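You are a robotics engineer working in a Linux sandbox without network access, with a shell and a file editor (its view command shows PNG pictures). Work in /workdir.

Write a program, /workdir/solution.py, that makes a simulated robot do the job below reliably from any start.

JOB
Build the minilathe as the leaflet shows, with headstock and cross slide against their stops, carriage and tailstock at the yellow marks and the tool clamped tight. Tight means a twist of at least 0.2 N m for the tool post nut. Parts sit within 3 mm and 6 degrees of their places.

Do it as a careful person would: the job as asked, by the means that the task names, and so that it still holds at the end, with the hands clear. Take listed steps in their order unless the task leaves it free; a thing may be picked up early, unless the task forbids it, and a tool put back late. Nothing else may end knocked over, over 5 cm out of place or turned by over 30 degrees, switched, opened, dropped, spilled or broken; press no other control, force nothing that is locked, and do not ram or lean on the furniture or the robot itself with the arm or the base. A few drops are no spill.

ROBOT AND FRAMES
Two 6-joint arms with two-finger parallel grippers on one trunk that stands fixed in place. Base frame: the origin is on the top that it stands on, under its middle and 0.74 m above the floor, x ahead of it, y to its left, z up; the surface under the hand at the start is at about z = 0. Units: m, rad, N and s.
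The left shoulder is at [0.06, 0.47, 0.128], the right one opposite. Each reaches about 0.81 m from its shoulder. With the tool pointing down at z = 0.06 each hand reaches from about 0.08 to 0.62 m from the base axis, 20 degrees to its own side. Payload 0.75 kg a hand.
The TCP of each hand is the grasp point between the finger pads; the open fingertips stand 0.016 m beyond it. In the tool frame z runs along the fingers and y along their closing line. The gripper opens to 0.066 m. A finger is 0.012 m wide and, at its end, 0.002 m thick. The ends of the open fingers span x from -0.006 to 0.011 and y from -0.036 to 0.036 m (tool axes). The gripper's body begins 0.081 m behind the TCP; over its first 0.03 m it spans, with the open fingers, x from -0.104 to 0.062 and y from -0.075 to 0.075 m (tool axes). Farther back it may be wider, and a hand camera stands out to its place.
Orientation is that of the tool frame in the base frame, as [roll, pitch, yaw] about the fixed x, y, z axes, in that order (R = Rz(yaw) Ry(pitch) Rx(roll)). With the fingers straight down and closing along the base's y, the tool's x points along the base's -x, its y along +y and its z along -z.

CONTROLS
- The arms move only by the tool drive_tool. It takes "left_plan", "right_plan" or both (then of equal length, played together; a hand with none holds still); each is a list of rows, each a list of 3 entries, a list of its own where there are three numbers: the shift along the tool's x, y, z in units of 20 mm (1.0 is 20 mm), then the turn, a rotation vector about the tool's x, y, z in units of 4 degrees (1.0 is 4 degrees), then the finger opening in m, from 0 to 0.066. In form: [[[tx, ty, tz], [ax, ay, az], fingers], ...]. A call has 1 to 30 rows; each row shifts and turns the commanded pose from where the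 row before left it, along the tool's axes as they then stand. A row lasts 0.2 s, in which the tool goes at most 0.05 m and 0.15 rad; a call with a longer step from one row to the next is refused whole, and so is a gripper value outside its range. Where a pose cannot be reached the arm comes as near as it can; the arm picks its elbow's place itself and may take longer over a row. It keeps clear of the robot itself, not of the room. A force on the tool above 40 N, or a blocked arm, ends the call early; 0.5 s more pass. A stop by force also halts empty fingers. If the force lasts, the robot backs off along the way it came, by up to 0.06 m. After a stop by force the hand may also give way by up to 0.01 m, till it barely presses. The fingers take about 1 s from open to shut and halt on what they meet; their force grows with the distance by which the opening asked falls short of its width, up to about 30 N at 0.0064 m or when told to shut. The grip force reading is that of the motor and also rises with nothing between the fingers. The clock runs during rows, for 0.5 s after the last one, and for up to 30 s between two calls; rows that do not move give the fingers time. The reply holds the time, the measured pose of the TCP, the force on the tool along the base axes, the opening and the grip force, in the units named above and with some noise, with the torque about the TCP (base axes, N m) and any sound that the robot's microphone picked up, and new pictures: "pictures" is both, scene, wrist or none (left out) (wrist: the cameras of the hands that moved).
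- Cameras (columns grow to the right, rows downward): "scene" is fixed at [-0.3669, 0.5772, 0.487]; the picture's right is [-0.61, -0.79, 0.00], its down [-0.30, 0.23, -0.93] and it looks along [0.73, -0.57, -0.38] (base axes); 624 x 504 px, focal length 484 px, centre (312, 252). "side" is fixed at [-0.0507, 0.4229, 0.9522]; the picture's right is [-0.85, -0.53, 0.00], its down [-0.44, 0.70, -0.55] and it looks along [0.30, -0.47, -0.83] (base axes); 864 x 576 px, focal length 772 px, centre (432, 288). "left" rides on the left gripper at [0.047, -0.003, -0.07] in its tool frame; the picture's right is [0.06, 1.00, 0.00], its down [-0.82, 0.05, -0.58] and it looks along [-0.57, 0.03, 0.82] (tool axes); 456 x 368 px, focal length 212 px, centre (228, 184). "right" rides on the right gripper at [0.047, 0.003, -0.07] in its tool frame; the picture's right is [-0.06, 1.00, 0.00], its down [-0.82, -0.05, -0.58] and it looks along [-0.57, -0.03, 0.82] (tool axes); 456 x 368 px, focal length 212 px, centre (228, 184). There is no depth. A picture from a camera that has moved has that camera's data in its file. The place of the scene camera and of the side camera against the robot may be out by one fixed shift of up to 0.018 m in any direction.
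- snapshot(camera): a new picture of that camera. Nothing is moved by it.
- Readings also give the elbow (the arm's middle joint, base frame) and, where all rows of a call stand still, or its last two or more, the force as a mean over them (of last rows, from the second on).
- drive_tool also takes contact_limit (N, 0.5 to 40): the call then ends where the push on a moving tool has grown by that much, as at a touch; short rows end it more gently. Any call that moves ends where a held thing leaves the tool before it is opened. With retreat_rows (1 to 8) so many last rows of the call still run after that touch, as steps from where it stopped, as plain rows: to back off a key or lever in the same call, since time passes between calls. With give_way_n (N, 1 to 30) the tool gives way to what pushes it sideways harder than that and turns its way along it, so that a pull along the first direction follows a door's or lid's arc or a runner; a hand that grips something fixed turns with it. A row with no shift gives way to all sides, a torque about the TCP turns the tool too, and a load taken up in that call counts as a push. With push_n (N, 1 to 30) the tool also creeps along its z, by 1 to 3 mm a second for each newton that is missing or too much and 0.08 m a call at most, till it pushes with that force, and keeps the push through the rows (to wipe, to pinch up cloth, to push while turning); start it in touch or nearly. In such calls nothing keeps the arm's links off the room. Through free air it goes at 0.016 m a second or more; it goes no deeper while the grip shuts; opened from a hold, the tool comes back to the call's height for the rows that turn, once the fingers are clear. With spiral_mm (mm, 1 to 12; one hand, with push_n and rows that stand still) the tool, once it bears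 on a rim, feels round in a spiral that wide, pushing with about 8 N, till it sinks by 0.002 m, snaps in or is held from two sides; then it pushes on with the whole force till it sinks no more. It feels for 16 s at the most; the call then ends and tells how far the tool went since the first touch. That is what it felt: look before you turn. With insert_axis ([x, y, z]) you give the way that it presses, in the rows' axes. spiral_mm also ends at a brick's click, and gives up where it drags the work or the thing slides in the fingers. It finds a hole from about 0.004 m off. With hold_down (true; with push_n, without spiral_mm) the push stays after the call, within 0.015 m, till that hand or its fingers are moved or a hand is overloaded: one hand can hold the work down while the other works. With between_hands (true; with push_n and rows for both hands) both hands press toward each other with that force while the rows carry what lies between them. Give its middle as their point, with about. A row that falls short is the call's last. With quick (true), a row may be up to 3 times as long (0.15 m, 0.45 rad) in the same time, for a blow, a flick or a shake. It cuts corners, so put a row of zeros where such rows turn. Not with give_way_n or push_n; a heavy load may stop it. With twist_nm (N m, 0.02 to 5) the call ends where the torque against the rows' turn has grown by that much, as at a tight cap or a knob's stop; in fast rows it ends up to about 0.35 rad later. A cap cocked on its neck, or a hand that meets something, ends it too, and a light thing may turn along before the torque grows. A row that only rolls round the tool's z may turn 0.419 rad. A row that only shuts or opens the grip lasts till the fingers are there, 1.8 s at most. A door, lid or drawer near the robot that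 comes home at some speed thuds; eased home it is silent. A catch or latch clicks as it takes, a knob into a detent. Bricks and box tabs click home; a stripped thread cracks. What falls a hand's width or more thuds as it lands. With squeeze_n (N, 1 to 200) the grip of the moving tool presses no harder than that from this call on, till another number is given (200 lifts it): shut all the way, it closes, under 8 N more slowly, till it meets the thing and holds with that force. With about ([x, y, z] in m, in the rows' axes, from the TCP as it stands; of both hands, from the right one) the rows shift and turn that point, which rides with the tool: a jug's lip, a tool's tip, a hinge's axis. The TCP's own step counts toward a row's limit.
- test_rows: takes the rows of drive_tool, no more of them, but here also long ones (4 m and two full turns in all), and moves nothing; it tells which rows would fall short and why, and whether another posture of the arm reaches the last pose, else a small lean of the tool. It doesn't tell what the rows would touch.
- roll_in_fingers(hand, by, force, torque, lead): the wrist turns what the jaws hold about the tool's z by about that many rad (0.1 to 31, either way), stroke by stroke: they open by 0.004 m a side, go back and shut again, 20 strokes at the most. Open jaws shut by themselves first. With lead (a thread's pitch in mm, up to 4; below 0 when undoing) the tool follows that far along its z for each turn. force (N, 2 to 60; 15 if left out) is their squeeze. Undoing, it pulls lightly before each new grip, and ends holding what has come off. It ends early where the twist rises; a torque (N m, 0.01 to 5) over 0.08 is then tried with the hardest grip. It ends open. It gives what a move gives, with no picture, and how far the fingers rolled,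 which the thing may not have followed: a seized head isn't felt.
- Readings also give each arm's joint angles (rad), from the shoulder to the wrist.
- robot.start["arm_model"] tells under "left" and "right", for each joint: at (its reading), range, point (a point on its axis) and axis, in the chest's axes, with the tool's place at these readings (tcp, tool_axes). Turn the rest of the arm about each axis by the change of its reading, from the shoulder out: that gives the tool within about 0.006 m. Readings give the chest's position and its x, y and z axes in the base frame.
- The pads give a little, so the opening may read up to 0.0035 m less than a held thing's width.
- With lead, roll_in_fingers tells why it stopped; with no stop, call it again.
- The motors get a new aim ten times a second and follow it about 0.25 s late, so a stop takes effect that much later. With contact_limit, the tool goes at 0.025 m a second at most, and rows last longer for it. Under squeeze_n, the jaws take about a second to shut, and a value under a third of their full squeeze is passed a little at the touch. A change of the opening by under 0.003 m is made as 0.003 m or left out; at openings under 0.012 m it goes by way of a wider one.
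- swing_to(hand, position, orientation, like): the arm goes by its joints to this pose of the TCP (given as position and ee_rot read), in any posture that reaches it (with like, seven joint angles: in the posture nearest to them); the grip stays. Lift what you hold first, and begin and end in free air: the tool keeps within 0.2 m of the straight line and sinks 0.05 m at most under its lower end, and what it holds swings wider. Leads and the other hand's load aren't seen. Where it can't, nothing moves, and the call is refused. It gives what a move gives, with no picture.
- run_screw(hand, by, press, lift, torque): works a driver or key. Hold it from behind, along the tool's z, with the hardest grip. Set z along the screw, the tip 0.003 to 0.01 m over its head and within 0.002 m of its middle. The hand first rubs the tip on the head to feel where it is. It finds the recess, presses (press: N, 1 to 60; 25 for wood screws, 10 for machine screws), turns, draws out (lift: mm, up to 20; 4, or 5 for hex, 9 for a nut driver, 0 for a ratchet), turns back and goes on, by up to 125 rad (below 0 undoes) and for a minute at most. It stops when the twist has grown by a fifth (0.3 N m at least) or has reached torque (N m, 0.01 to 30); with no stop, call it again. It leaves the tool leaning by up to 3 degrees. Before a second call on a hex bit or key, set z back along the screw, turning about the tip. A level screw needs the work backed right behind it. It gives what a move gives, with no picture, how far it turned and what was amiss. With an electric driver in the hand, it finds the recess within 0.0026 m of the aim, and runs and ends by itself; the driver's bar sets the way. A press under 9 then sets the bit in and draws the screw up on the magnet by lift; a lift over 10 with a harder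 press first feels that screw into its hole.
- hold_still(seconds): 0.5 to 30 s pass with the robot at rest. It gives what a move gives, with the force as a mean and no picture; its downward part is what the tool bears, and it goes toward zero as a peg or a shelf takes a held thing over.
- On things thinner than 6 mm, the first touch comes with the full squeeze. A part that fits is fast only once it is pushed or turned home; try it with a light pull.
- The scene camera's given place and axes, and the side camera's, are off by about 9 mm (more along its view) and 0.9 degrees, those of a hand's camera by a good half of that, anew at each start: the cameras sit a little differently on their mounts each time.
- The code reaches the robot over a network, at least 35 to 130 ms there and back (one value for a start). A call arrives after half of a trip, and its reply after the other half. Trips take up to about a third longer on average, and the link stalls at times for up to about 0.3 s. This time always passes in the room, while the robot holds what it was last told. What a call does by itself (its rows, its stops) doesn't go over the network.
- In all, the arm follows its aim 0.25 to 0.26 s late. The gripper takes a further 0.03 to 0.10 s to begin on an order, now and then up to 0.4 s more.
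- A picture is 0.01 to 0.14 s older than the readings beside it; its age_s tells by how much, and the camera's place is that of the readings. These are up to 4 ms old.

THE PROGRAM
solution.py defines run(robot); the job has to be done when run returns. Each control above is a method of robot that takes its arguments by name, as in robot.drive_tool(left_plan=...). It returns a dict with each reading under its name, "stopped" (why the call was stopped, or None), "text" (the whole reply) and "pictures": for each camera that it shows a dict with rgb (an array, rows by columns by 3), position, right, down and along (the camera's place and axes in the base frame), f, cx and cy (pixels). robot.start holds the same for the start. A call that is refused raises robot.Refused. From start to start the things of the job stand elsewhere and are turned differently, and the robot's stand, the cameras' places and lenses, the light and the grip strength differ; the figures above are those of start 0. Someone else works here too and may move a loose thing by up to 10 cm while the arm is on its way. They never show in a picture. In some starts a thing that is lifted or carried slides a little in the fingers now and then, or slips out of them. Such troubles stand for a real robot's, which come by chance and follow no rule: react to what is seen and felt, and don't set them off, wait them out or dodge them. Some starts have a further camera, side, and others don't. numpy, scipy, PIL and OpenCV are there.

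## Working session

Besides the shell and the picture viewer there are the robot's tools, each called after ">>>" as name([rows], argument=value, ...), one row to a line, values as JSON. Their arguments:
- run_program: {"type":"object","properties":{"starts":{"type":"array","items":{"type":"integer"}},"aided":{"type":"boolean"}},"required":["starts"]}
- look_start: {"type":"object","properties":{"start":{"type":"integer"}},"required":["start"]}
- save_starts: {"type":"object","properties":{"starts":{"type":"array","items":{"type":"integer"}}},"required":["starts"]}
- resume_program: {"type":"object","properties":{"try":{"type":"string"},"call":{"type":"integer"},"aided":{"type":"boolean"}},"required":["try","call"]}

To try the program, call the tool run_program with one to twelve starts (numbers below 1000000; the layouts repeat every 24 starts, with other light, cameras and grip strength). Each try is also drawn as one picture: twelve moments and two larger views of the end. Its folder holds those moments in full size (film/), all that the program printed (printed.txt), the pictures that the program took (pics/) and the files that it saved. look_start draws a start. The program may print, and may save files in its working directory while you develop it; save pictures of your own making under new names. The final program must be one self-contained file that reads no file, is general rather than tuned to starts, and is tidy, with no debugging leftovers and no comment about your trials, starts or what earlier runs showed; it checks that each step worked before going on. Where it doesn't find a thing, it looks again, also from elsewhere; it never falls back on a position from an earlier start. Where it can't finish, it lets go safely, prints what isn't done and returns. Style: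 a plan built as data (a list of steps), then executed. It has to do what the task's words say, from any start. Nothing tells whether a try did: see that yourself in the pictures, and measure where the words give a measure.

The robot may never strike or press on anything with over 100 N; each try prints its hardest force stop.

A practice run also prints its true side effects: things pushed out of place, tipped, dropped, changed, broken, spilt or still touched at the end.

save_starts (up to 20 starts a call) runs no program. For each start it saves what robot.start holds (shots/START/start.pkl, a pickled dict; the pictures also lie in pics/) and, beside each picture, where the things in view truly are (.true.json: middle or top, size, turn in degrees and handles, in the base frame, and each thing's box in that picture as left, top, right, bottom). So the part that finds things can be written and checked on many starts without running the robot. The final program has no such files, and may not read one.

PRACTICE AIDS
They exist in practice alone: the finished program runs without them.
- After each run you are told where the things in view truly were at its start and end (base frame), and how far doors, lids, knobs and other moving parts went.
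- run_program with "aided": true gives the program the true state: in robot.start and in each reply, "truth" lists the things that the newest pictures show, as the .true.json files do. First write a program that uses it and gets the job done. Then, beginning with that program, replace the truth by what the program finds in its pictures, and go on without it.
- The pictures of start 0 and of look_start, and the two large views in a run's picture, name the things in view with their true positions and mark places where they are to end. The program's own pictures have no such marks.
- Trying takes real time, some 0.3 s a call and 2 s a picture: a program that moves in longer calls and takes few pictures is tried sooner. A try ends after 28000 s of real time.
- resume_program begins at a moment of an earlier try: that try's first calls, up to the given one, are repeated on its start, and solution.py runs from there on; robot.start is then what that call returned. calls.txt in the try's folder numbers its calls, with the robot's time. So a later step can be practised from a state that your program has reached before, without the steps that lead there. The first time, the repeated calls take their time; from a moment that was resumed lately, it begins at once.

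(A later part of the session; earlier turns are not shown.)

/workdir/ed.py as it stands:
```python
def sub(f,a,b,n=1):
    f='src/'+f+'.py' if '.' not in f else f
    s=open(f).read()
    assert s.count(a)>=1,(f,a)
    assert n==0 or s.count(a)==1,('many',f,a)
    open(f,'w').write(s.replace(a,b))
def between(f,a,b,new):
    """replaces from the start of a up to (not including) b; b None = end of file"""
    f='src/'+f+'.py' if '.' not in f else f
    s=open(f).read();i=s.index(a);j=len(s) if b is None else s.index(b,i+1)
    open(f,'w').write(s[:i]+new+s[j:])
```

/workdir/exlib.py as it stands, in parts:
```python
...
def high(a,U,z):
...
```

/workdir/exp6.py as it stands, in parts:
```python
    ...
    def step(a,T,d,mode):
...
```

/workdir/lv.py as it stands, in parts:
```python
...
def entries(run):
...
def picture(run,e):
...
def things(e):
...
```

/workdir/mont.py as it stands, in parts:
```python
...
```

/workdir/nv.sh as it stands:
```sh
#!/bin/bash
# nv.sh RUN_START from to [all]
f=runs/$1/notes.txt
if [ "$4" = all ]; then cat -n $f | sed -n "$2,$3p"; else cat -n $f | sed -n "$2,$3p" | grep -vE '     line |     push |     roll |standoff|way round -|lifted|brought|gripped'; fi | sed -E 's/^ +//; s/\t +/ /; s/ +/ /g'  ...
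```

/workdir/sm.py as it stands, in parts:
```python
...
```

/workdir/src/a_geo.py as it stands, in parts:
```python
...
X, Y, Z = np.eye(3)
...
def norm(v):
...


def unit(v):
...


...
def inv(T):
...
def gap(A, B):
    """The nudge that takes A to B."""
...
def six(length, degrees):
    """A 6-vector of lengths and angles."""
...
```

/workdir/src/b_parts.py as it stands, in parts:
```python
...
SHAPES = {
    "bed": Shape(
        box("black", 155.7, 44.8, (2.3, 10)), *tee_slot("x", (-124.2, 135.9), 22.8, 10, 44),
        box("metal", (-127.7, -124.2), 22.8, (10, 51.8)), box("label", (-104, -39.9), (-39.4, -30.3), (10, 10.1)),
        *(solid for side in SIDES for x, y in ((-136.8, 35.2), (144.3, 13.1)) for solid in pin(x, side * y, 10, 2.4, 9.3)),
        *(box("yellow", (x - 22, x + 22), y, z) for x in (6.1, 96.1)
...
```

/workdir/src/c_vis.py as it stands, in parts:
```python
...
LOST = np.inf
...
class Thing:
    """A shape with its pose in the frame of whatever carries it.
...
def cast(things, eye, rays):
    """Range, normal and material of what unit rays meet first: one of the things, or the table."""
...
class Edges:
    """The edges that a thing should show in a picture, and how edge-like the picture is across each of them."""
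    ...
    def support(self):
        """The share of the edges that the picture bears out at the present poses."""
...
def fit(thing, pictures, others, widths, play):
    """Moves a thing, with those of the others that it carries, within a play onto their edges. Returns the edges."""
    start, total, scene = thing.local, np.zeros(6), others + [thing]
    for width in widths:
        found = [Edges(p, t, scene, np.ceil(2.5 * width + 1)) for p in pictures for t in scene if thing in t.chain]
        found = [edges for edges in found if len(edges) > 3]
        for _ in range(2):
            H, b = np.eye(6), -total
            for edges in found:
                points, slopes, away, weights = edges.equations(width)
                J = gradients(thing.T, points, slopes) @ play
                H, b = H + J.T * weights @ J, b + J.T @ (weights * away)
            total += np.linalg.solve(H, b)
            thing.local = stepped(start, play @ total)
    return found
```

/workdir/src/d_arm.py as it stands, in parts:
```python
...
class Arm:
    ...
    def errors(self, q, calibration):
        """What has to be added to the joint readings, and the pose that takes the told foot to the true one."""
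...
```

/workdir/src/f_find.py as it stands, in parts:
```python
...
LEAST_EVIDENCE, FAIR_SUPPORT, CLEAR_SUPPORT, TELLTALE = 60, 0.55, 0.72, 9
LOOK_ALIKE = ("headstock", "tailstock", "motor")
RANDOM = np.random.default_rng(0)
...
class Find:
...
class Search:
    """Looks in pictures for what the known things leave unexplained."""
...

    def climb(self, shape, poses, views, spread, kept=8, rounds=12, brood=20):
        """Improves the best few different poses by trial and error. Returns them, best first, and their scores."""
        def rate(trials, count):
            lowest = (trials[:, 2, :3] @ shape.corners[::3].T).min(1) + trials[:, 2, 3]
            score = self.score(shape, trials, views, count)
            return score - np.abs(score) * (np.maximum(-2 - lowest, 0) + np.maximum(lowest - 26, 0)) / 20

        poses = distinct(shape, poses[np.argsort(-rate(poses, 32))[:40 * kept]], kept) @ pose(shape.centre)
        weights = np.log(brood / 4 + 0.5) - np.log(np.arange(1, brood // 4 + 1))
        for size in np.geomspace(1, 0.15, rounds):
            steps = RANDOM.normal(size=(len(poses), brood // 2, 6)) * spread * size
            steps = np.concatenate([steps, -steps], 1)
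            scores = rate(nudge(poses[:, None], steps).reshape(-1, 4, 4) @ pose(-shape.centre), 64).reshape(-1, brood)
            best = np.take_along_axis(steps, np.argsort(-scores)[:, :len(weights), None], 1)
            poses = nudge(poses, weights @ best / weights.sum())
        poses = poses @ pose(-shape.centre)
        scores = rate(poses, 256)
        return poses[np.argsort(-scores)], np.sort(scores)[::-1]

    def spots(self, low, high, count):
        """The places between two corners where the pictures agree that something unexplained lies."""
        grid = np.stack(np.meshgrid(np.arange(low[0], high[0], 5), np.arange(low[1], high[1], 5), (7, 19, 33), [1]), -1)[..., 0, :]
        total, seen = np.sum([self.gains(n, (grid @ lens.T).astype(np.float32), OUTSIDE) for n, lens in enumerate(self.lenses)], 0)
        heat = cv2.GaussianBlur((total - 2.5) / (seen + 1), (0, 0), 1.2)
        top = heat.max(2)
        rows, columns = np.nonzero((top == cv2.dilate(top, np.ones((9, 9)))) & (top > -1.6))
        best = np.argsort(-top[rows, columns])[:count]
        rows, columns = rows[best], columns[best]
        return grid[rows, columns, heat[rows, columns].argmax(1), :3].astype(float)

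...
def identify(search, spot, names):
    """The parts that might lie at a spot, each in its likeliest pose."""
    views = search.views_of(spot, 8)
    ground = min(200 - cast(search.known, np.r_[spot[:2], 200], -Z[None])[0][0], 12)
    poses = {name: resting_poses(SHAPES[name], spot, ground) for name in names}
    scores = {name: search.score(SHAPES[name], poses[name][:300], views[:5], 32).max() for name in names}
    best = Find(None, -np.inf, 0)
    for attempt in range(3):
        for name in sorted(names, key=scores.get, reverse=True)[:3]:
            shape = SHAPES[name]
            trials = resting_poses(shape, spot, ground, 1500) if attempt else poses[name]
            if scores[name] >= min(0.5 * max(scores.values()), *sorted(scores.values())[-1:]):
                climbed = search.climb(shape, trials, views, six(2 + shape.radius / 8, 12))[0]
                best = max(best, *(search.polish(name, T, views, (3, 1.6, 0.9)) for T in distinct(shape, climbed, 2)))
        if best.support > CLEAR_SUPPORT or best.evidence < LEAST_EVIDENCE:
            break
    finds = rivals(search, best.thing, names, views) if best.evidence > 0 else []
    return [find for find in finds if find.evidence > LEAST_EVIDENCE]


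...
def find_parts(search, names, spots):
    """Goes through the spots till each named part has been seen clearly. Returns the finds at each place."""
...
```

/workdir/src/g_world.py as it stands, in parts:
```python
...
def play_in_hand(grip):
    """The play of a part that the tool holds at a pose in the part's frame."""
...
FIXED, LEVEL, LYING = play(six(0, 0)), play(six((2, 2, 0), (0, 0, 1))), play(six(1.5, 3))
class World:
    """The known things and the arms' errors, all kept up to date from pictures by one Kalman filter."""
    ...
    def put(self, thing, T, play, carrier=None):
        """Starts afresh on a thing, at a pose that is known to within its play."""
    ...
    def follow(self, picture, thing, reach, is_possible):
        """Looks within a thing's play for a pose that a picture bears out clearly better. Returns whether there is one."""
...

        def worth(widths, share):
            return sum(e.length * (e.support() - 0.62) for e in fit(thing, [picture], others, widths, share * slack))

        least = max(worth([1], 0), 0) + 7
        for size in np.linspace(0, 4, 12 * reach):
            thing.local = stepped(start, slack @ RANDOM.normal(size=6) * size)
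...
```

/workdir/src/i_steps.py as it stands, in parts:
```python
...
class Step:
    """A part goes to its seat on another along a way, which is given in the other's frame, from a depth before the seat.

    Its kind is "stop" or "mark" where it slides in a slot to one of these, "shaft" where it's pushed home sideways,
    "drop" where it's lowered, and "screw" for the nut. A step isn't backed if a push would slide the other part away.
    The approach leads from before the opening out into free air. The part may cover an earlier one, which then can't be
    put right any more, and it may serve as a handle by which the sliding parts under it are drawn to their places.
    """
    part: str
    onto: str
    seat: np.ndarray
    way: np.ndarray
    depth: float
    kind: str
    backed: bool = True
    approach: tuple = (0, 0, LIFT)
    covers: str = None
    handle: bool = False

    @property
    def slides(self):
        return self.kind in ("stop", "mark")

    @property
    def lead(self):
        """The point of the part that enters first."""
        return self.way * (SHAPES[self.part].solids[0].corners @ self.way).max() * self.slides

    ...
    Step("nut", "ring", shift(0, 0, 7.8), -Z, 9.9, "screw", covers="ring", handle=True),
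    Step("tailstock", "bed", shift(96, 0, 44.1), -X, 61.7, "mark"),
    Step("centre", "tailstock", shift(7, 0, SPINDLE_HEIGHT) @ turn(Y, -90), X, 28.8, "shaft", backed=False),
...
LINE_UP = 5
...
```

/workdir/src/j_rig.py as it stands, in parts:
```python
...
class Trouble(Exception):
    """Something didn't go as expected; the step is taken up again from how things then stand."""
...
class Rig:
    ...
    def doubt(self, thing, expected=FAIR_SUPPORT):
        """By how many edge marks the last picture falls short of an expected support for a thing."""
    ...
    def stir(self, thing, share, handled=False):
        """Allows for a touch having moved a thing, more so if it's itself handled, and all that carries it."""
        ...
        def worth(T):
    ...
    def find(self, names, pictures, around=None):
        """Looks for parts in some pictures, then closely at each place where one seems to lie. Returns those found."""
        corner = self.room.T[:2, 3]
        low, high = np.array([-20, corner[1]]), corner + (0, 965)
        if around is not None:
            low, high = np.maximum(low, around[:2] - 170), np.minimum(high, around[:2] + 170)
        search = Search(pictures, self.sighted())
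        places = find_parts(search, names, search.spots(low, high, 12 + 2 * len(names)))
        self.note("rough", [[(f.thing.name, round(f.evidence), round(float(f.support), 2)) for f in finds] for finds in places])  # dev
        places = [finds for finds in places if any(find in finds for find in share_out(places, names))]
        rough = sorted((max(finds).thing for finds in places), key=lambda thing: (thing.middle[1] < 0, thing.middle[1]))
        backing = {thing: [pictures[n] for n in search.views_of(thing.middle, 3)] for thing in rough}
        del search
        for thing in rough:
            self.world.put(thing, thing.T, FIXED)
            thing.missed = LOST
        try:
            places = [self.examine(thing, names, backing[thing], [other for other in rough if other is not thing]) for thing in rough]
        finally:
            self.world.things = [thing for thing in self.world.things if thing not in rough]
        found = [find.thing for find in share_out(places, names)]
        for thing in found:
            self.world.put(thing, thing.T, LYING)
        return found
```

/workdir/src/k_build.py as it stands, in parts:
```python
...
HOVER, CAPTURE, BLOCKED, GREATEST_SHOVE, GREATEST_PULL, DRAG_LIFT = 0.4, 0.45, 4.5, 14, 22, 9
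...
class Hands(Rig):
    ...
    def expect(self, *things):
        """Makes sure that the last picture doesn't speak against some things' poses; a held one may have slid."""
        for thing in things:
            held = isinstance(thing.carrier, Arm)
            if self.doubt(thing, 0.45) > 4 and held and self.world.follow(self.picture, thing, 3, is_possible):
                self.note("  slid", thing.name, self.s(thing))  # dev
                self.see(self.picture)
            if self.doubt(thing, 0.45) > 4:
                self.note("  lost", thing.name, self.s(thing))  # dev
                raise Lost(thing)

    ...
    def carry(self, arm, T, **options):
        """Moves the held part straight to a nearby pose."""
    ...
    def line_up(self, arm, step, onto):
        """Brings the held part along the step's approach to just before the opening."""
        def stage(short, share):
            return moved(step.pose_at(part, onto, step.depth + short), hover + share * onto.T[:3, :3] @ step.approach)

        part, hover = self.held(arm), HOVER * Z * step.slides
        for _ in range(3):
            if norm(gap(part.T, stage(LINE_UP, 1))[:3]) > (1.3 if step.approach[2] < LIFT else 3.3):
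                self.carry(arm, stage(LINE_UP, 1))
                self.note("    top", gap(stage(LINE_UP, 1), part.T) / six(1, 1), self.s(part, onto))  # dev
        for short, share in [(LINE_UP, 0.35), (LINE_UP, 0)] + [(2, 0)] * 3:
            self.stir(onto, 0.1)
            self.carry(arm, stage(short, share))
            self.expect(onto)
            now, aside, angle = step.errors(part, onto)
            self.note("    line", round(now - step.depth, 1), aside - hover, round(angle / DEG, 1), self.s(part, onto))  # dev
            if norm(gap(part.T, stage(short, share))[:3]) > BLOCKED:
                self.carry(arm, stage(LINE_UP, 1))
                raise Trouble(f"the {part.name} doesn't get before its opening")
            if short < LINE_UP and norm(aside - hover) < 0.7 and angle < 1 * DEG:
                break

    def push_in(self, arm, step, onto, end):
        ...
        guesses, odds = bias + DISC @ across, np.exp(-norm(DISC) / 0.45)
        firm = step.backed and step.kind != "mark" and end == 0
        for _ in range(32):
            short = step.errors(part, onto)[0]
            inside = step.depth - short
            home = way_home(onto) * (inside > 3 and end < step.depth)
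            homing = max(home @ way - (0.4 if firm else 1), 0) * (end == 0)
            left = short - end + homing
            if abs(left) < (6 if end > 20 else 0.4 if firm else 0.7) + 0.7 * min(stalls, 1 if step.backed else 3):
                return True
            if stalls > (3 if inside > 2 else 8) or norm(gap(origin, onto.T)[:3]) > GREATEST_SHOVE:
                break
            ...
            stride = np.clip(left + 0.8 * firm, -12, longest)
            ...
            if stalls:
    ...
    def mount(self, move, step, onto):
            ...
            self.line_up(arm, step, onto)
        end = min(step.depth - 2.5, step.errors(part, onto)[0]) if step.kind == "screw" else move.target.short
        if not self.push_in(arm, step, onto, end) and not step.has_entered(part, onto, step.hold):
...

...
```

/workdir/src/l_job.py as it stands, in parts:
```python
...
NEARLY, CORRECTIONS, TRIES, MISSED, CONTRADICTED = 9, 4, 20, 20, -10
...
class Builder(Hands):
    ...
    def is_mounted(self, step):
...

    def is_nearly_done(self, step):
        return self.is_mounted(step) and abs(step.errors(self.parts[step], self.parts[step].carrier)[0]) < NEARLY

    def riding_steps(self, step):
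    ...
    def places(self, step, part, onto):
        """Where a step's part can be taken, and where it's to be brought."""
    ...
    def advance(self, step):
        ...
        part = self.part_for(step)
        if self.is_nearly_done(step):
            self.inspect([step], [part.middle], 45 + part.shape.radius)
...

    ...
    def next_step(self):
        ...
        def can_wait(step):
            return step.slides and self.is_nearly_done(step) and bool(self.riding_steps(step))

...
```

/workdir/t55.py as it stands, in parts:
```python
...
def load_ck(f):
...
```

```bash
cd /workdir; python3 - <<'EOF'
import re,glob
for part in ('gear','centre','wheel'):
  for f in sorted(glob.glob('runs/032_*/notes.txt')):
    cur=None; seq=[]
    for l in open(f):
        m=re.search(r'STEP (\w+)',l)
        if m: cur=m[1]
        if cur!=part: continue
        m=re.search(r'push (\S+) -> (\S+) \[.*?\] \S+ (\d+) bias \[.*?\] onto \[(.*?)\]',l)
        if m and float(m[2])<9:
            o=sum(float(x)**2 for x in m[4].split())**.5; seq.append(f"{m[2]}{'*'*int(m[3])}({o:.0f})")
        m=re.search(r'released (\S+)',l)
        if m: seq.append('R'+m[1])
        m=re.search(r'-> (gear \S+|centr \S+)',l)
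        if m: seq.append('I:'+m[1])
        if "can't" in l or "doesn't" in l or 'lost' in l: seq.append('!'+l.strip()[-22:])
    if seq: print(part,f[14:16],' '.join(seq))
EOF
W=170 ./nv.sh 032_start85 128 142 all | cut -c1-190
```

```text
gear 76 6.0(1) 1.8(1) 1.7*(1) 1.5**(0) R2.3 I:gear 2.4/0.3/0.6 1.4(0) 1.6*(0) 1.7**(0) R1.0
gear 77 7.0(0) 1.7(1) 1.6*(1) 1.4**(1) R1.4
gear 79 4.4(1) 0.7(1) R1.6 I:gear 1.6/0.2/0.5
gear 82 1.8(0) 0.8(0) 0.7*(0) R0.9
gear 83 5.6(0) 0.9(1) 0.6(1) R0.5
gear 85 6.4(1) 2.8(1) 2.3*(1) 2.3**(1) 2.1***(1) R1.7 I:gear 1.7/0.1/0.2 I:gear 2.0/0.0/0.0 ! gear can't be reached
gear 86 5.8(0) 0.1(1) R0.2
gear 87 2.5(0) -0.5(0) R1.1
gear 89 3.3(1) 0.4(1) R0.3
gear 92 0.8(0) 0.4(0) R0.6
gear 94 6.5(2) 1.0(3) 0.9*(3) R0.5
gear 95 4.7(0) 0.0(1) R0.1
centre 83 3.5(1) 2.6*(2) 2.3**(2) 2.2***(2) R0.5
centre 85 2.0(1) 2.1*(3) 2.4**(4) 2.3***(4) R1.4
centre 86 2.7(1) 1.8(3) 1.8*(5) 1.6**(7) R1.0
centre 87 1.7(5) 1.7*(7) 1.5**(8) ! right arm can't reach
centre 89 7.4(0) 1.5(1) 1.5*(2) 1.5**(2) R0.5
centre 94 2.1(2) 2.1*(3) 2.1**(4) R0.4
centre 95 2.6(1) 2.6*(1) 2.4**(2) 2.4***(2) R1.3
128 747 c240 p173 push 6.3 -> 0.2 [-0.29 -0.22 -0. ] 0.1 0 bias [-0.15 -0.18 -0. ] onto [-0.17 -0.06 0.06] 0.94/369 0.87/10
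129 748 c241 p174 steered [-1. -0.12 -0. ]
130 750 c242 p175 steered [-1.02 -0.12 -0. ]
131 751 c243 p176 steered [-0.94 -0.11 -0. ]
132 752 c244 p177 steered [-0.9 -0.11 -0. ]
133 757 c248 p178 released -0.1 [ 0.05 -0.01 0. ] 0.4 0.97/312 home [-0.96 -0.11 -0. ]
134 757 c248 p178 STEP gear
135 757 c248 p178 inspected 0 gear 2.0/0.2/0.4 
136 -> gear 2.0/0.0/0.0 []
137	gear: the gear can't be reached
138 757 c248 p178 STEP guard
139 757 c248 p178 plan guard left cost 14.2 rest 0 w 54 tilt 15 15
140 797 c251 p179 standoff left [ 1.31 0.69 -1.03 0.03 0.3 0.25] 0.94/318
141 804 c256 p183 gripped [ 0.21 -0.58 0.88 -0.03 0.1 -0.04] 0.95/307 width 54.0 54.4
142 807 c258 p184 lifted [ 0.47 -1.01 -0.84 -0.19 -0.16 0. ] 0.93/284 trim [ 0.02 0.03 0.04 -0.06 -0.05 0.04]
```

```bash
cd /workdir; python3 - <<'EOF'
from ed import *
sub('k_build','''        end = min(step.depth - 2.5, step.errors''','''        end = min(step.depth - 3.8, step.errors''')
sub('k_build','''            if abs(left) < (6 if end > 20 else 0.4 if firm else 0.7) + 0.7 * min(stalls, 1 if step.backed else 3):
                return True
''','''            shoved = np.clip((onto.T - origin)[:3, 3] @ way - 1, 0, 1.5)
            leeway = 0.7 * min(stalls, 1) if step.backed else min(0.7 * stalls + shoved, 2.1)
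            if abs(left) < (6 if end > 20 else 0.4 if firm else 0.7) + leeway:
                return True
''')
sub('j_rig','search.spots(low, high, 12 + 2 * len(names))','search.spots(low, high, 40)')
sub('i_steps','''    put right any more, and it may serve as a handle by which the sliding parts under it are drawn to their places.
''','''    put right any more, and it may serve as a handle by which the sliding parts under it are drawn to their places.
    Within its leeway of the seat, a sliding part is in the way of no later one.
''')
sub('i_steps','''    handle: bool = False
''','''    handle: bool = False
    leeway: float = 9
''')
sub('i_steps','''-X, 61.7, "mark"),''','''-X, 61.7, "mark", leeway=3.3),''')
sub('l_job','''    def is_nearly_done(self, step):
        return self.is_mounted(step) and abs(step.errors(self.parts[step], self.parts[step].carrier)[0]) < NEARLY
''','''    def is_within(self, step, distance):
        return self.is_mounted(step) and abs(step.errors(self.parts[step], self.parts[step].carrier)[0]) < distance
''')
sub('l_job','if self.is_nearly_done(step):','if self.is_within(step, NEARLY):')
sub('l_job','step.slides and self.is_nearly_done(step) and','step.slides and self.is_within(step, step.leeway) and')
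EOF
python3 sm.py 032 76 77 82 86 92 95 | grep -v '  File' | cut -c1-210 | head -90
```

```text
== runs/032_start76
  headsx6 gearx3 chuck motor guard carrix2 slidex2 postx2 toolx3 ringx2 nutx8 | t 1669
  L23 c67 p55 DRAG right 16 [[  -0.3    -0.95    0.    275.48]
  L25 c67 p55 ASIDE post
  L35 c89 p70 DRAG right 16 [[  -0.3    -0.95    0.    275.22]
  L37 c89 p70 ASIDE nut
  L47 c108 p83 DRAG right 16 [[  -0.3    -0.95    0.    275.21]
  L52 c117 p88 STOP stopped in row 3 (right hand): the force on the tool passed its limit at 40 N (the readings are from after the stop); the com
  L53 c117 p88 making room: the right arm stopped short
  L55 c121 p89 DRAG right 15 [[  -0.31   -0.95    0.    272.77]
  L76 c167 p112 measured bed [-146. -144. -148. -148. -148. -145. -149. -145. -144. -146. -143. -140. -143. -141. -139. -140. -138. -134.]
  L79 c169 p114 measured bed [192. 206. 210. 221. 205. 203. 198. 197. 195. 192. 187. 184. 179. 179. 174. 168. 167. 163.]
  L87 c183 p122 measured bed [178. 158. 164. 166. 173. 176. 175. 175. 176. 178. 178. 182. 190. 210. 209. 185. 180. 178.]
  L89 c185 p124 measured bed [198. 172. 171. 175. 175. 174. 180. 183. 188. 198. 224. 196. 186. 180. 167. 158. 156. 146.]
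  L246 c413 p284 slid slide 0.40/176
  L299 c497 p342 STOP stopped in row 4 (right hand): the held thing left the tool; the commanded pose is now the measured one t axes: [[1.0, 0.0, 0
  L300 c497 p342 tool: the right arm stopped short
  L301 c498 p342 DROPPED tool [ 440.05 -102.82   52.23]
  L302 c498 p342 MISSED [('tool', inf)]
  L311 c516 p355 STOP stopped in row 3 (right hand): the held thing left the tool; the commanded pose is now the measured one t axes: [[1.0, 0.0, 0
  L312 c516 p355 tool: the right arm stopped short
  L313 c517 p355 DROPPED tool [432.58 -97.41  76.89]
  L314 c517 p355 MISSED [('tool', inf)]
  L337 c552 p380 STOP stopped in row 30 (right hand): the held thing left the tool; the commanded pose is now the measured one  axes: [[1.0, 0.0, 0
  L338 c552 p380 ring: the right arm stopped short
  L339 c553 p380 DROPPED ring [ 301.5  -145.44  140.71]
  L340 c553 p380 MISSED [('ring', inf)]
  L444 c639 p430 LEFT ['nut', 'tailstock', 'centre', 'stop', 'wheel', 'wheel']
  L446 c639 p430 TRUTH no truth
  L447 c639 p430 cpu 399 rss 261 real 3501
== runs/032_start77
  headsx3 gearx2 chuckx3 motorx2 guardx4 carri slidex2 postx2 toolx2 ring nutx3 | t 1825
  L97 c185 p136 STOP stopped in row 2 (left hand): the force on the tool passed its limit at 40 N (the readings are from after the stop); the comm
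  L98 c185 p136 chuck: the left arm stopped short
  L126 c230 p163 motor: the right arm can't reach
  L165 c291 p207 guard: the right arm can't reach
  L316 c515 p369 lost nut 0.13/88
  L317 c515 p369 nut: the nut isn't where it was
  L318 c516 p370 MISSED [('nut', inf)]
  L321 c560 p405 nut: no nut is to be seen
  L322 c560 p405 MISSED [('nut', inf)]
  L325 c601 p440 nut: no nut is to be seen
  L326 c601 p440 MISSED [('nut', inf)]
  L369 c611 p448 LEFT ['nut', 'tailstock', 'centre', 'stop', 'wheel', 'wheel']
  L371 c611 p448 TRUTH no truth
  L372 c611 p448 cpu 404 rss 274 real 3500
== runs/032_start82
  headsx3 gearx2 chuck motorx2 guardx4 carri slide post tool ring nutx11 tailsx3 | t 1601
  L112 c218 p161 slid motor 0.09/372
  L151 c279 p200 lost guard 0.34/304
  L152 c279 p200 guard: the guard isn't where it was
  L155 c289 p205 lost guard 0.01/333
  L156 c289 p205 guard: the guard isn't where it was
  L157 c289 p205 MISSED [('guard', inf)]
  L346 c587 p386 off 0 [-0.63  2.96  3.91 -0.72 -0.37  0.09]
  L347 c587 p386 tailstock: the fingers don't get round the tailstock
  L351 c598 p397 off 0 [-0.17  3.9   4.01 -0.51 -0.44  0.28]
  L352 c598 p397 tailstock: the fingers don't get round the tailstock
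  L402 c610 p406 LEFT ['slide', 'tailstock', 'centre', 'stop', 'wheel', 'wheel']
  L404 c610 p406 TRUTH no truth
  L405 c610 p406 cpu 391 rss 267 real 3504
== runs/032_start86
  headsx4 gear chuck motorx3 guard carri slide postx3 tool ring nutx11 tails centr stopx2 | t 1569
  L117 c225 p166 motor: the motor doesn't get before its opening
  L199 c339 p251 post: the post isn't where it was
  L200 c341 p252 MISSED [('post', inf)]
  L373 c613 p429 stop: the stop doesn't get before its opening
  L388 c631 p443 lost stop 0.09/99
  L389 c631 p443 stop: the stop isn't where it was
  L390 c631 p443 MISSED [('stop', inf)]
  L432 c638 p448 LEFT ['tailstock', 'stop', 'wheel', 'wheel']
  L434 c638 p448 TRUTH no truth
  L435 c638 p448 cpu 410 rss 283 real 3500
== runs/032_start92
  headsx7 gear chuck motor guard carri slidex2 post tool ring nutx14 tailsx2 | t 1602
  L23 c65 p55 DRAG right 7 [[  -0.81    0.58    0.    263.21]
  L25 c65 p55 ASIDE post
  L35 c86 p68 DRAG right 7 [[  -0.81    0.58    0.    263.15]
  L50 c119 p86 measured bed [235. 210. 216. 217. 219. 223. 227. 231. 230. 235. 239. 250. 233. 230. 227. 223. 221. 217.]
  L53 c126 p90 DRAG right 5 [[ -0.71   0.71   0.   274.39]
  L55 c128 p91 lost bed 0.07/445
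  L56 c128 p91 making room: the bed isn't where it was
  L57 c128 p91 MISSED [('bed', inf)]
  L60 c169 p125 DRAG right 5 [[ -0.65   0.76   0.   270.84]
  L344 c642 p400 ASIDE stop
  L345 c642 p400 tailstock: the stop can't be reached
  L395 c656 p411 LEFT ['tailstock', 'centre', 'stop', 'wheel', 'wheel']
  L397 c656 p411 TRUTH no truth
  L398 c656 p411 cpu 363 rss 366 real 3502
== runs/032_start95
```

```bash
cd /workdir; W=150 ./nv.sh 032_start77 92 100 all | cut -c1-170; echo; W=150 ./nv.sh 032_start82 144 172 all | cut -c1-170; echo; W=150 ./nv.sh 032_start86 110 120 all | cut -c1-170;  W=150 ./nv.sh 032_start86 194 212 all | cut -c1-170; echo; W=150 ./nv.sh 032_start76 48 54 all | cut -c1-170; python3 sm.py 032 95 | grep -v '  File' | cut -c1-170;  grep -n "c185\|^ *185\b" runs/032_start77/calls.txt | cut -c1-200
```

```text
92 636 c179 p134 gripped [-0.17 -0.09 0.31 -0.36 -0.04 -0.11] 0.82/69 width 46.3 47
93 638 c181 p135 lifted [-0.19 -0.24 -3.07 -0.51 0.17 -0.28] 0.75/52 trim [ 0. 0.09 0.11 0. -0.21 0.16]
94 638 c181 p135 plan chuck left cost 7.3 shaft 0 w 46 tilt 2 45
95 658 c184 p135 followed chuck [ 0.26 49.9 ] 0.85/48 [ 0.64 -3.08 -2.59 1.91 1.01 -1.51]
96 658 c184 p136 brought [-0.64 -4.51 -3.44 1.57 1.11 -1.53] 0.85/48 slip [ 0.05 -3.59 1.95 -2.19 -1.1 -0.98]
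97 661 c185 p136 STOP stopped in row 2 (left hand): the force on the tool passed its limit at 40 N (the readings are from after the stop); the command
98	chuck: the left arm stopped short
99 662 c186 p136 STEP chuck
100 662 c186 p136 plan chuck left cost 12.1 rest 0 w 46 tilt 43 2

144 857 c268 p191 standoff right [-0.1 0.17 0.22 -0.34 -0.01 -0.21] 0.88/327
145 864 c273 p195 gripped [-0.46 0.27 0.52 -0.23 -0.07 -0.15] 0.89/327 width 54.1 54.4
146 866 c275 p196 lifted [-1.19 -3.2 -2.58 -1.86 0.8 -0.29] 0.50/307 trim [-0.05 0. 0.05 0.1 -0.01 -0.07]
147 866 c275 p196 plan guard right cost 1.3 drop 0 w 54 tilt 15 17
148 875 c276 p197 brought [ 0.8 1.06 -0.25 0.02 0.01 0.16] 0.55/301 slip [ 0.45 -0.27 0.42 0.04 0.22 0.04]
149 876 c277 p198 top [ 0.62 0.38 -0.33 -0.07 0.05 -0.06] 0.54/303 0.00/0
150 878 c278 p199 line 7.3 [ -0.85 -13.72 -0. ] 0.5 0.53/301 0.80/65
151 881 c279 p200 lost guard 0.34/304
152	guard: the guard isn't where it was
153 903 c282 p201 brought [ 0.29 1. 1.53 0.35 -0.02 -0.03] 0.00/0 slip [0. 0. 0. 0. 0. 0.]
154 907 c285 p204 down [ 0.5 2.54 12.78 0.62 0.12 -0.38]
155 912 c289 p205 lost guard 0.01/333
156	guard: the guard isn't where it was
157 912 c289 p205 MISSED [('guard', inf)]
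158 926 c292 p208 way round 61.9
159 926 c292 p211 refit guard -376 800
160 951 c296 p215 rough [[('guard', 5647, 0.8)]]
161 972 c299 p218 way round guard 3 -167.0
162 972 c299 p218 close guard [ 223.13 -279.9 9.98] 3 [('guard', 10052, 0.8)]
163 972 c299 p218 STEP guard
164 972 c299 p218 plan guard right cost 16.4 rest 0 w 54 tilt 15 75
165 985 c302 p219 standoff right [ 0.52 0.22 1.37 -0.22 0.32 -0.41] 0.85/348
166 991 c306 p222 gripped [0.14 0.55 0.03 0. 0.06 0.05] 0.83/380 width 54.1 54.4
167 993 c308 p223 lifted [-0.36 1.37 -0.75 0.18 0.08 -0.59] 0.89/363 trim [ 0. 0.01 0.07 0.07 -0.1 0.08]
168 993 c308 p223 plan guard right cost 13.6 rest 0 w 54 tilt 15 75
169 1007 c310 p224 brought [ 0.9 0.64 1.92 0.03 -0.05 0.25] 0.79/350 slip [ 0.11 0.06 -0.05 -0.12 -0.11 -0.2 ]
170 1014 c316 p230 down [ 0.94 0.76 0.51 -0.02 0. -0.41]
171 1019 c320 p231 lies [ 1.28 0.01 -0.03 -0.2 -0.01 -0.34] 0.72/339
172 1019 c320 p231 STEP guard

110 678 c214 p159 plan motor left cost 4.8 drop 0 w 44 tilt 0 2
111 682 c216 p160 standoff left [0.81 1.23 1.04 0.18 0.19 0.2 ] 0.92/348
112 688 c220 p163 gripped [-0.54 -0.4 0.66 0.07 0.01 0.17] 0.90/403 width 43.8 43.6
113 690 c222 p164 lifted [ 0.31 -0.14 -0.22 -0.06 -0.21 0.13] 0.91/384 trim [-0.05 0.03 0.02 0.07 -0.07 -0.11]
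114 690 c222 p164 plan motor left cost 3.6 drop 0 w 44 tilt 0 1
115 705 c224 p165 brought [ 0.31 -2.05 -1.16 -0.08 -0.06 -0. ] 0.94/385 slip [-0.06 0.01 -0.28 0.15 -0.08 -0.01]
116 707 c225 p166 line 10.9 [-0.32 0.33 -0.01] 0.6 0.93/390 0.92/83
117	motor: the motor doesn't get before its opening
118 709 c227 p167 STEP motor
119 709 c227 p167 plan motor left cost 7.6 drop 0 w 44 tilt 1 1
120 711 c228 p168 brought [ 0.09 1.2 -1.75 0.11 0.03 -0.07] 0.93/384 slip [-0.02 0. -0.04 0.01 -0.02 -0.01]
194 894 c331 p247 released -0.0 [-0. -0.28 0.68] 0.3 0.88/171 home [-0. 0.59 0. ]
195 894 c331 p247 STEP post
196 894 c331 p247 plan post left cost 26.7 rest 0 w 30 odd tilt 32 0
197 918 c335 p248 standoff left [-1.52 0.08 -0.25 0.25 0.22 -0.08] 0.82/131
198 923 c339 p251 gripped [-0.58 -4.16 -1.41 0.65 -0.42 -0.14] 0.82/180 width 0.0 29.8
199	post: the post isn't where it was
200 926 c341 p252 MISSED [('post', inf)]
201 943 c346 p255 way round -49.8
202 943 c346 p258 refit post 91 414
203 943 c346 p258 STEP post
204 943 c346 p258 plan post left cost 27.6 rest 0 w 30 tilt 27 0
205 968 c349 p259 standoff left [-0.9 -0.09 -1.19 1.06 -0.39 -0. ] 0.81/138
206 973 c353 p262 gripped [-0.22 -1. 0.1 0.09 -0.27 0.14] 0.81/180 width 29.4 29.8
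207 975 c355 p263 lifted [ 2.07 -2.19 1.38 -0.53 -0.36 0.42] 0.89/144 trim [ 0. 0.07 -0.18 -0.08 -0.09 -0.09]
208 975 c355 p263 plan post left cost 16.7 rest 0 w 29 tilt 29 0
209 986 c356 p264 brought [-2.3 2.02 -1.92 0.32 0.17 -0.14] 0.78/142 slip [-0.01 0.02 -0.01 -0.21 0.01 -0.02]
210 992 c361 p269 down [-0.31 0.65 -0.14 0.21 0.25 0. ]
211 997 c365 p270 lies [ 1.46 -2.28 -0.43 0.57 0.89 0.37] 0.77/137
212 997 c365 p270 STEP post

48 [ 0.95 -0.3 0. -172.55]] []
49 493 c114 p87 gripped [ 1.18 -0.17 0.96 0.21 0.22 -0.09] 0.88/563 width 45.8 45.6
50 495 c116 p87 followed bed [ 0.23 545.2 ] 0.88/512 [ 0.78 5.64 0. 0. -0. -1.38]
51 495 c116 p88 drag [0.86 3.91 0. ] [ 0.8 6.09 -0. ] pull 11.0 at 64.3 22.8 force [-4.5, -18.2, 0.2] [ 167.64 -257.69] 173.9 0.88/512 46.1
52 499 c117 p88 STOP stopped in row 3 (right hand): the force on the tool passed its limit at 40 N (the readings are from after the stop); the command
53	making room: the right arm stopped short
54 504 c121 p89 STEP headstock
== runs/032_start95
  headsx2 gear chuck motor guard carri slidex2 postx4 toolx2 ring nutx14 tails centr stop | t 1520
  L178 c302 p221 post: the post doesn't get before its opening
  L210 c352 p255 lost tool 0.41/114
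  L211 c352 p255 tool: the tool isn't where it was
  L219 c369 p267 MISSED [('tool', inf)]
  L449 c609 p402 LEFT ['tailstock', 'stop', 'wheel', 'wheel']
  L451 c609 p402 TRUTH no truth
  L452 c609 p402 cpu 381 rss 267 real 3500
185:185 660.7 s drive_tool
```

```bash
cd /workdir; python3 lv.py 032_start82 198 199 200 201 203 205 -S 1.2 -c 3; cp v/a.png v/a1.png; python3 lv.py 032_start86 164 166 249 250 251 252 -S 1.2 -c 3; python3 -c "
import cv2,numpy as np
cv2.imwrite('v/a.png',np.vstack([cv2.imread(f) for f in ('v/a1.png','v/a.png')]))"
```

```text
(no output)
```

View /workdir/v/a.png

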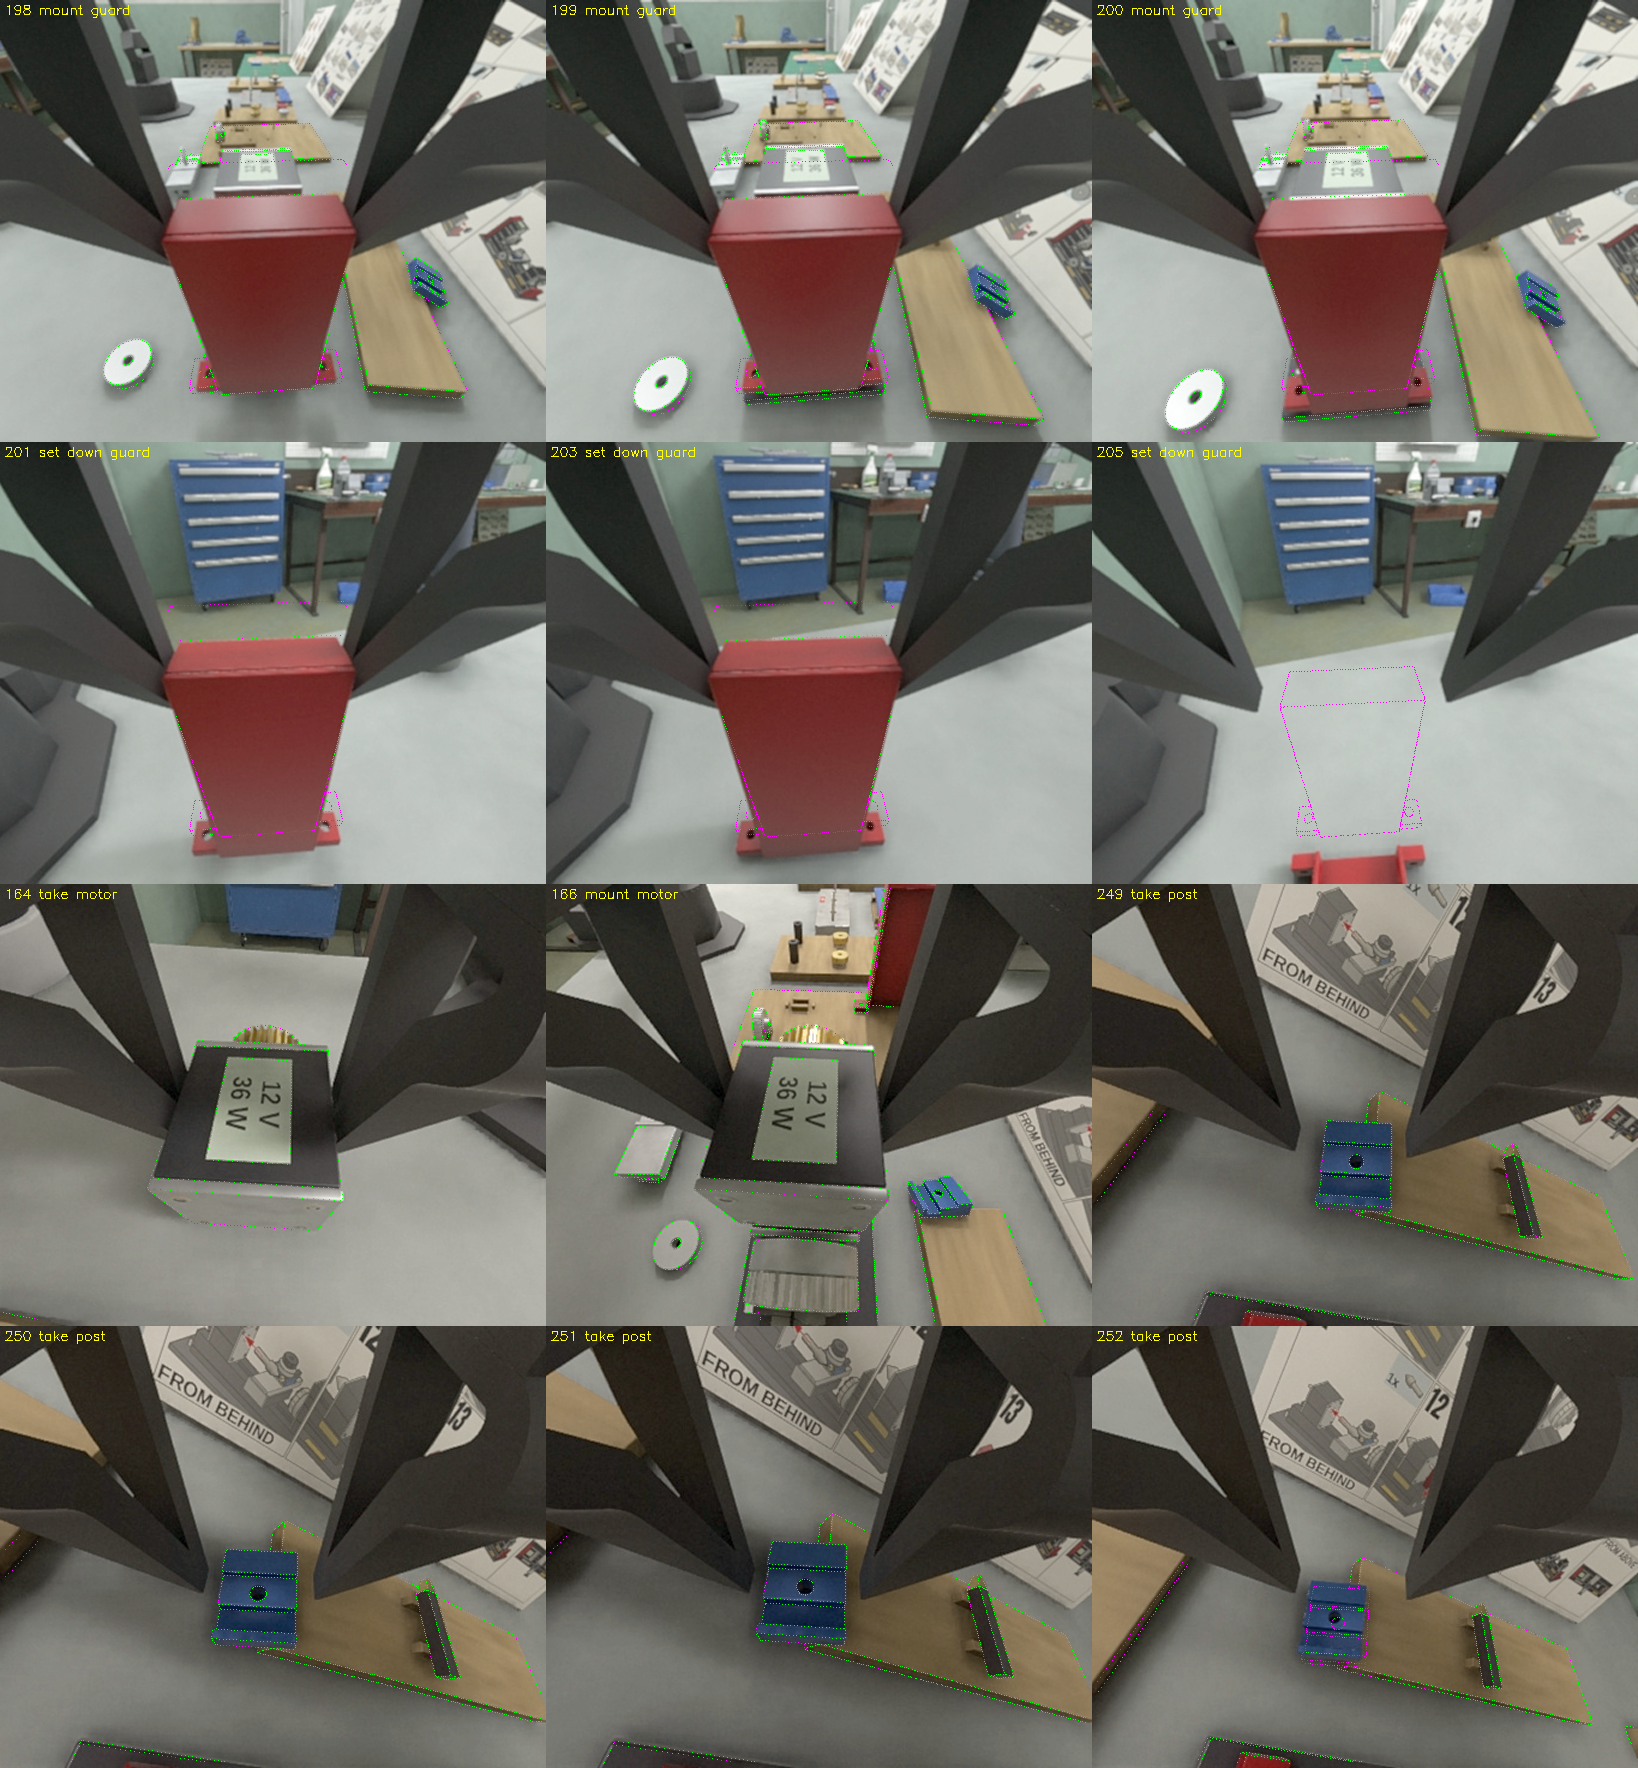

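```bash
cd /workdir; python3 - <<'EOF'
from ed import *
sub('g_world','''        def worth(widths, share):
            return sum(e.length * (e.support() - 0.62) for e in fit(thing, [picture], others, widths, share * slack))

        least = max(worth([1], 0), 0) + 7
''','''        def worth(widths, share, expected=0.62):
            return sum(e.length * (e.support() - expected) for e in fit(thing, [picture], others, widths, share * slack))

        least = max(worth([1], 0, 0.62 if isinstance(thing.carrier, Thing) or not thing.carrier else 0.42), 0) + 7
''')
sub('g_world','0.62 if isinstance(thing.carrier, Thing) or not thing.carrier else 0.42','0.42 if isinstance(thing.carrier, Arm) else 0.62')
sub('k_build','''            if self.doubt(thing, 0.45) > 4 and held and''','''            if self.doubt(thing, 0.62) > 4 and held and''')
sub('k_build','''            self.stir(onto, 0.1)
            self.carry(arm, stage(short, share))
            self.expect(onto)
''','''            for _ in range(2):
                self.stir(onto, 0.1)
                self.carry(arm, stage(short, share))
                self.expect(onto)
                if norm(gap(part.T, stage(short, share))[:3]) < BLOCKED:
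                    break
            else:
                self.carry(arm, stage(LINE_UP, 1))
                raise Trouble(f"the {part.name} doesn't get before its opening")
''')
sub('k_build','''            if norm(gap(part.T, stage(short, share))[:3]) > BLOCKED:
                self.carry(arm, stage(LINE_UP, 1))
                raise Trouble(f"the {part.name} doesn't get before its opening")
''','')
sub('f_find','''    def climb(self, shape, poses, views, spread, kept=8, rounds=12, brood=20):
        """Improves the best few different poses by trial and error. Returns them, best first, and their scores."""
        def rate(trials, count):
            lowest = (trials[:, 2, :3] @ shape.corners[::3].T).min(1) + trials[:, 2, 3]
''','''    def climb(self, shape, poses, views, spread, floor=0, kept=8, rounds=12, brood=20):
        """Improves the best few different poses on a floor by trial and error. Returns them, best first, and their scores."""
        def rate(trials, count):
            lowest = (trials[:, 2, :3] @ shape.corners[::3].T).min(1) + trials[:, 2, 3] - floor
''')
sub('f_find','''    def spots(self, low, high, count):
        """The places between two corners where the pictures agree that something unexplained lies."""
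        grid = np.stack(np.meshgrid(np.arange(low[0], high[0], 5), np.arange(low[1], high[1], 5), (7, 19, 33), [1]), -1)[..., 0, :]
''','''    def tops(self, places):
        """The heights of the known things at some places."""
        eye = 1e5 * Z
        rays = unit(places * (1, 1, 0) - eye)
        return eye[2] + cast(self.known, eye, rays)[0] * rays[:, 2]

    def spots(self, low, high, count, raised=False):
        """The places between two corners where the pictures agree that something unexplained lies, if raised also on things."""
        grid = np.stack(np.meshgrid(np.arange(low[0], high[0], 5), np.arange(low[1], high[1], 5), (7., 19, 33), [1]), -1)[..., 0, :]
        if raised:
            tops = self.tops(grid[:, :, 0, :3].reshape(-1, 3)).reshape(grid.shape[:2] + (1,))
            grid[..., 2] += tops * (tops > RAISED) * (tops < 3 * RAISED)
''')
sub('f_find',', :3].astype(float)',', :3]')
sub('f_find','''    ground = min(200 - cast(search.known, np.r_[spot[:2], 200], -Z[None])[0][0], 12)
''','''    top = search.tops(spot[None])[0]
    floor = top if RAISED < top < spot[2] else 0
    ground = floor or min(top, 12)
''')
sub('f_find','six(2 + shape.radius / 8, 12))[0]','six(2 + shape.radius / 8, 12), floor)[0]')
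sub('f_find','''LOOK_ALIKE = (''','''RAISED = 30
LOOK_ALIKE = (''')
sub('f_find','''            if scores[name] >= min(0.5 * max(scores.values()), *sorted(scores.values())[-1:]):''','''            if scores[name] >= highest - 0.5 * max(highest, 0):''')
sub('f_find','''    best = Find(None, -np.inf, 0)
    for attempt in range(3):
        for name in sorted''','''    best, highest = Find(None, -np.inf, 0), max(scores.values())
    for attempt in range(3):
        for name in sorted''')
sub('j_rig','search.spots(low, high, 40)','search.spots(low, high, 40, raised=len(names) == 1)')
EOF
cat > t88.py <<'EOF'
from t55 import *
import time
# the slid guard
for run,n,name in (('032_start82',196,'guard'),('032_start82',197,'guard'),('032_start86',428,'stop'),('032_start83',398,'stop'),('032_start77',206,'guard')):
  L=entries(run); e=L[n-1]; out=[]
  for k in range(4):
    p=picture(run,e); a=p.arm; W=World([a],np.eye(26)*1e-6)
    for nm,T,c,s in e['things']:
        if nm in SHAPES:
            t=Thing(nm,SHAPES[nm],T); W.put(t,T,play_in_hand(inv(T)@e['tool']) if nm==name else LYING,a if nm==name else None)
            if nm==name: part=t
    T0=part.T; sup=lambda:round(Edges(p,part,W.things,3).support(),2); s0=sup(); t=time.time(); r=W.follow(p,part,3,lambda t:True); out.append((s0,r,sup(),round(norm(gap(T0,part.T)[:3]),1),round(time.time()-t,1)))
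  print(run,n,[tuple(map(float,o)) for o in out])
run='032_start77'; L=entries(run)
S=load_ck(f'runs/{run}/ck511.pkl'); W=S['world']
known=[t for t in W.things if t.missed<LOST and not isinstance(t.carrier,Arm)]
for rng in (range(370,377),range(377,405)):
    P=[picture(run,L[n]) for n in rng]; search=Search(P,known); spot=np.array([177,-195,57.])
    t=time.time(); spots=search.spots(spot[:2]-170,spot[:2]+170,40,True); print(time.time()-t,[(n,s) for n,s in enumerate(spots) if norm(s-spot)<40])
    print([(f.thing.middle,round(f.evidence),round(f.support,2)) for f in identify(search,spot,['nut'])])
    t=time.time(); print([[(f.thing.middle,round(f.evidence),round(f.support,2)) for f in fs] for fs in find_parts(search,['nut'],spots)],time.time()-t)
EOF
OMP_NUM_THREADS=1 python3 t88.py
```

```text
032_start82 196 [(0.52, 0.0, 0.52, 0.0, 1.6), (0.52, 1.0, 0.76, 11.5, 1.5), (0.52, 0.0, 0.52, 0.0, 1.4), (0.52, 1.0, 0.76, 12.0, 1.4)]
032_start82 197 [(0.6, 0.0, 0.6, 0.0, 1.8), (0.6, 1.0, 0.88, 13.4, 1.6), (0.6, 0.0, 0.6, 0.0, 1.5), (0.6, 0.0, 0.6, 0.0, 1.5)]
032_start86 428 [(0.92, 0.0, 0.92, 0.0, 1.7), (0.92, 0.0, 0.92, 0.0, 1.3), (0.92, 0.0, 0.92, 0.0, 1.1), (0.92, 0.0, 0.92, 0.0, 1.1)]
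032_start83 398 [(0.9, 0.0, 0.9, 0.0, 1.0), (0.9, 0.0, 0.9, 0.0, 1.1), (0.9, 0.0, 0.9, 0.0, 1.0), (0.9, 0.0, 0.9, 0.0, 0.9)]
032_start77 206 [(0.64, 0.0, 0.64, 0.0, 1.2), (0.64, 0.0, 0.64, 0.0, 1.2), (0.64, 0.0, 0.64, 0.0, 1.2), (0.64, 0.0, 0.64, 0.0, 1.2)]
0.014989852905273438 [(0, array([ 177., -210.,   77.])), (3, array([ 182., -175.,   33.]))]
[]
[] 0.7709832191467285
0.03136467933654785 [(2, array([ 182., -210.,   63.]))]
[]
[] 1.190026044845581
```

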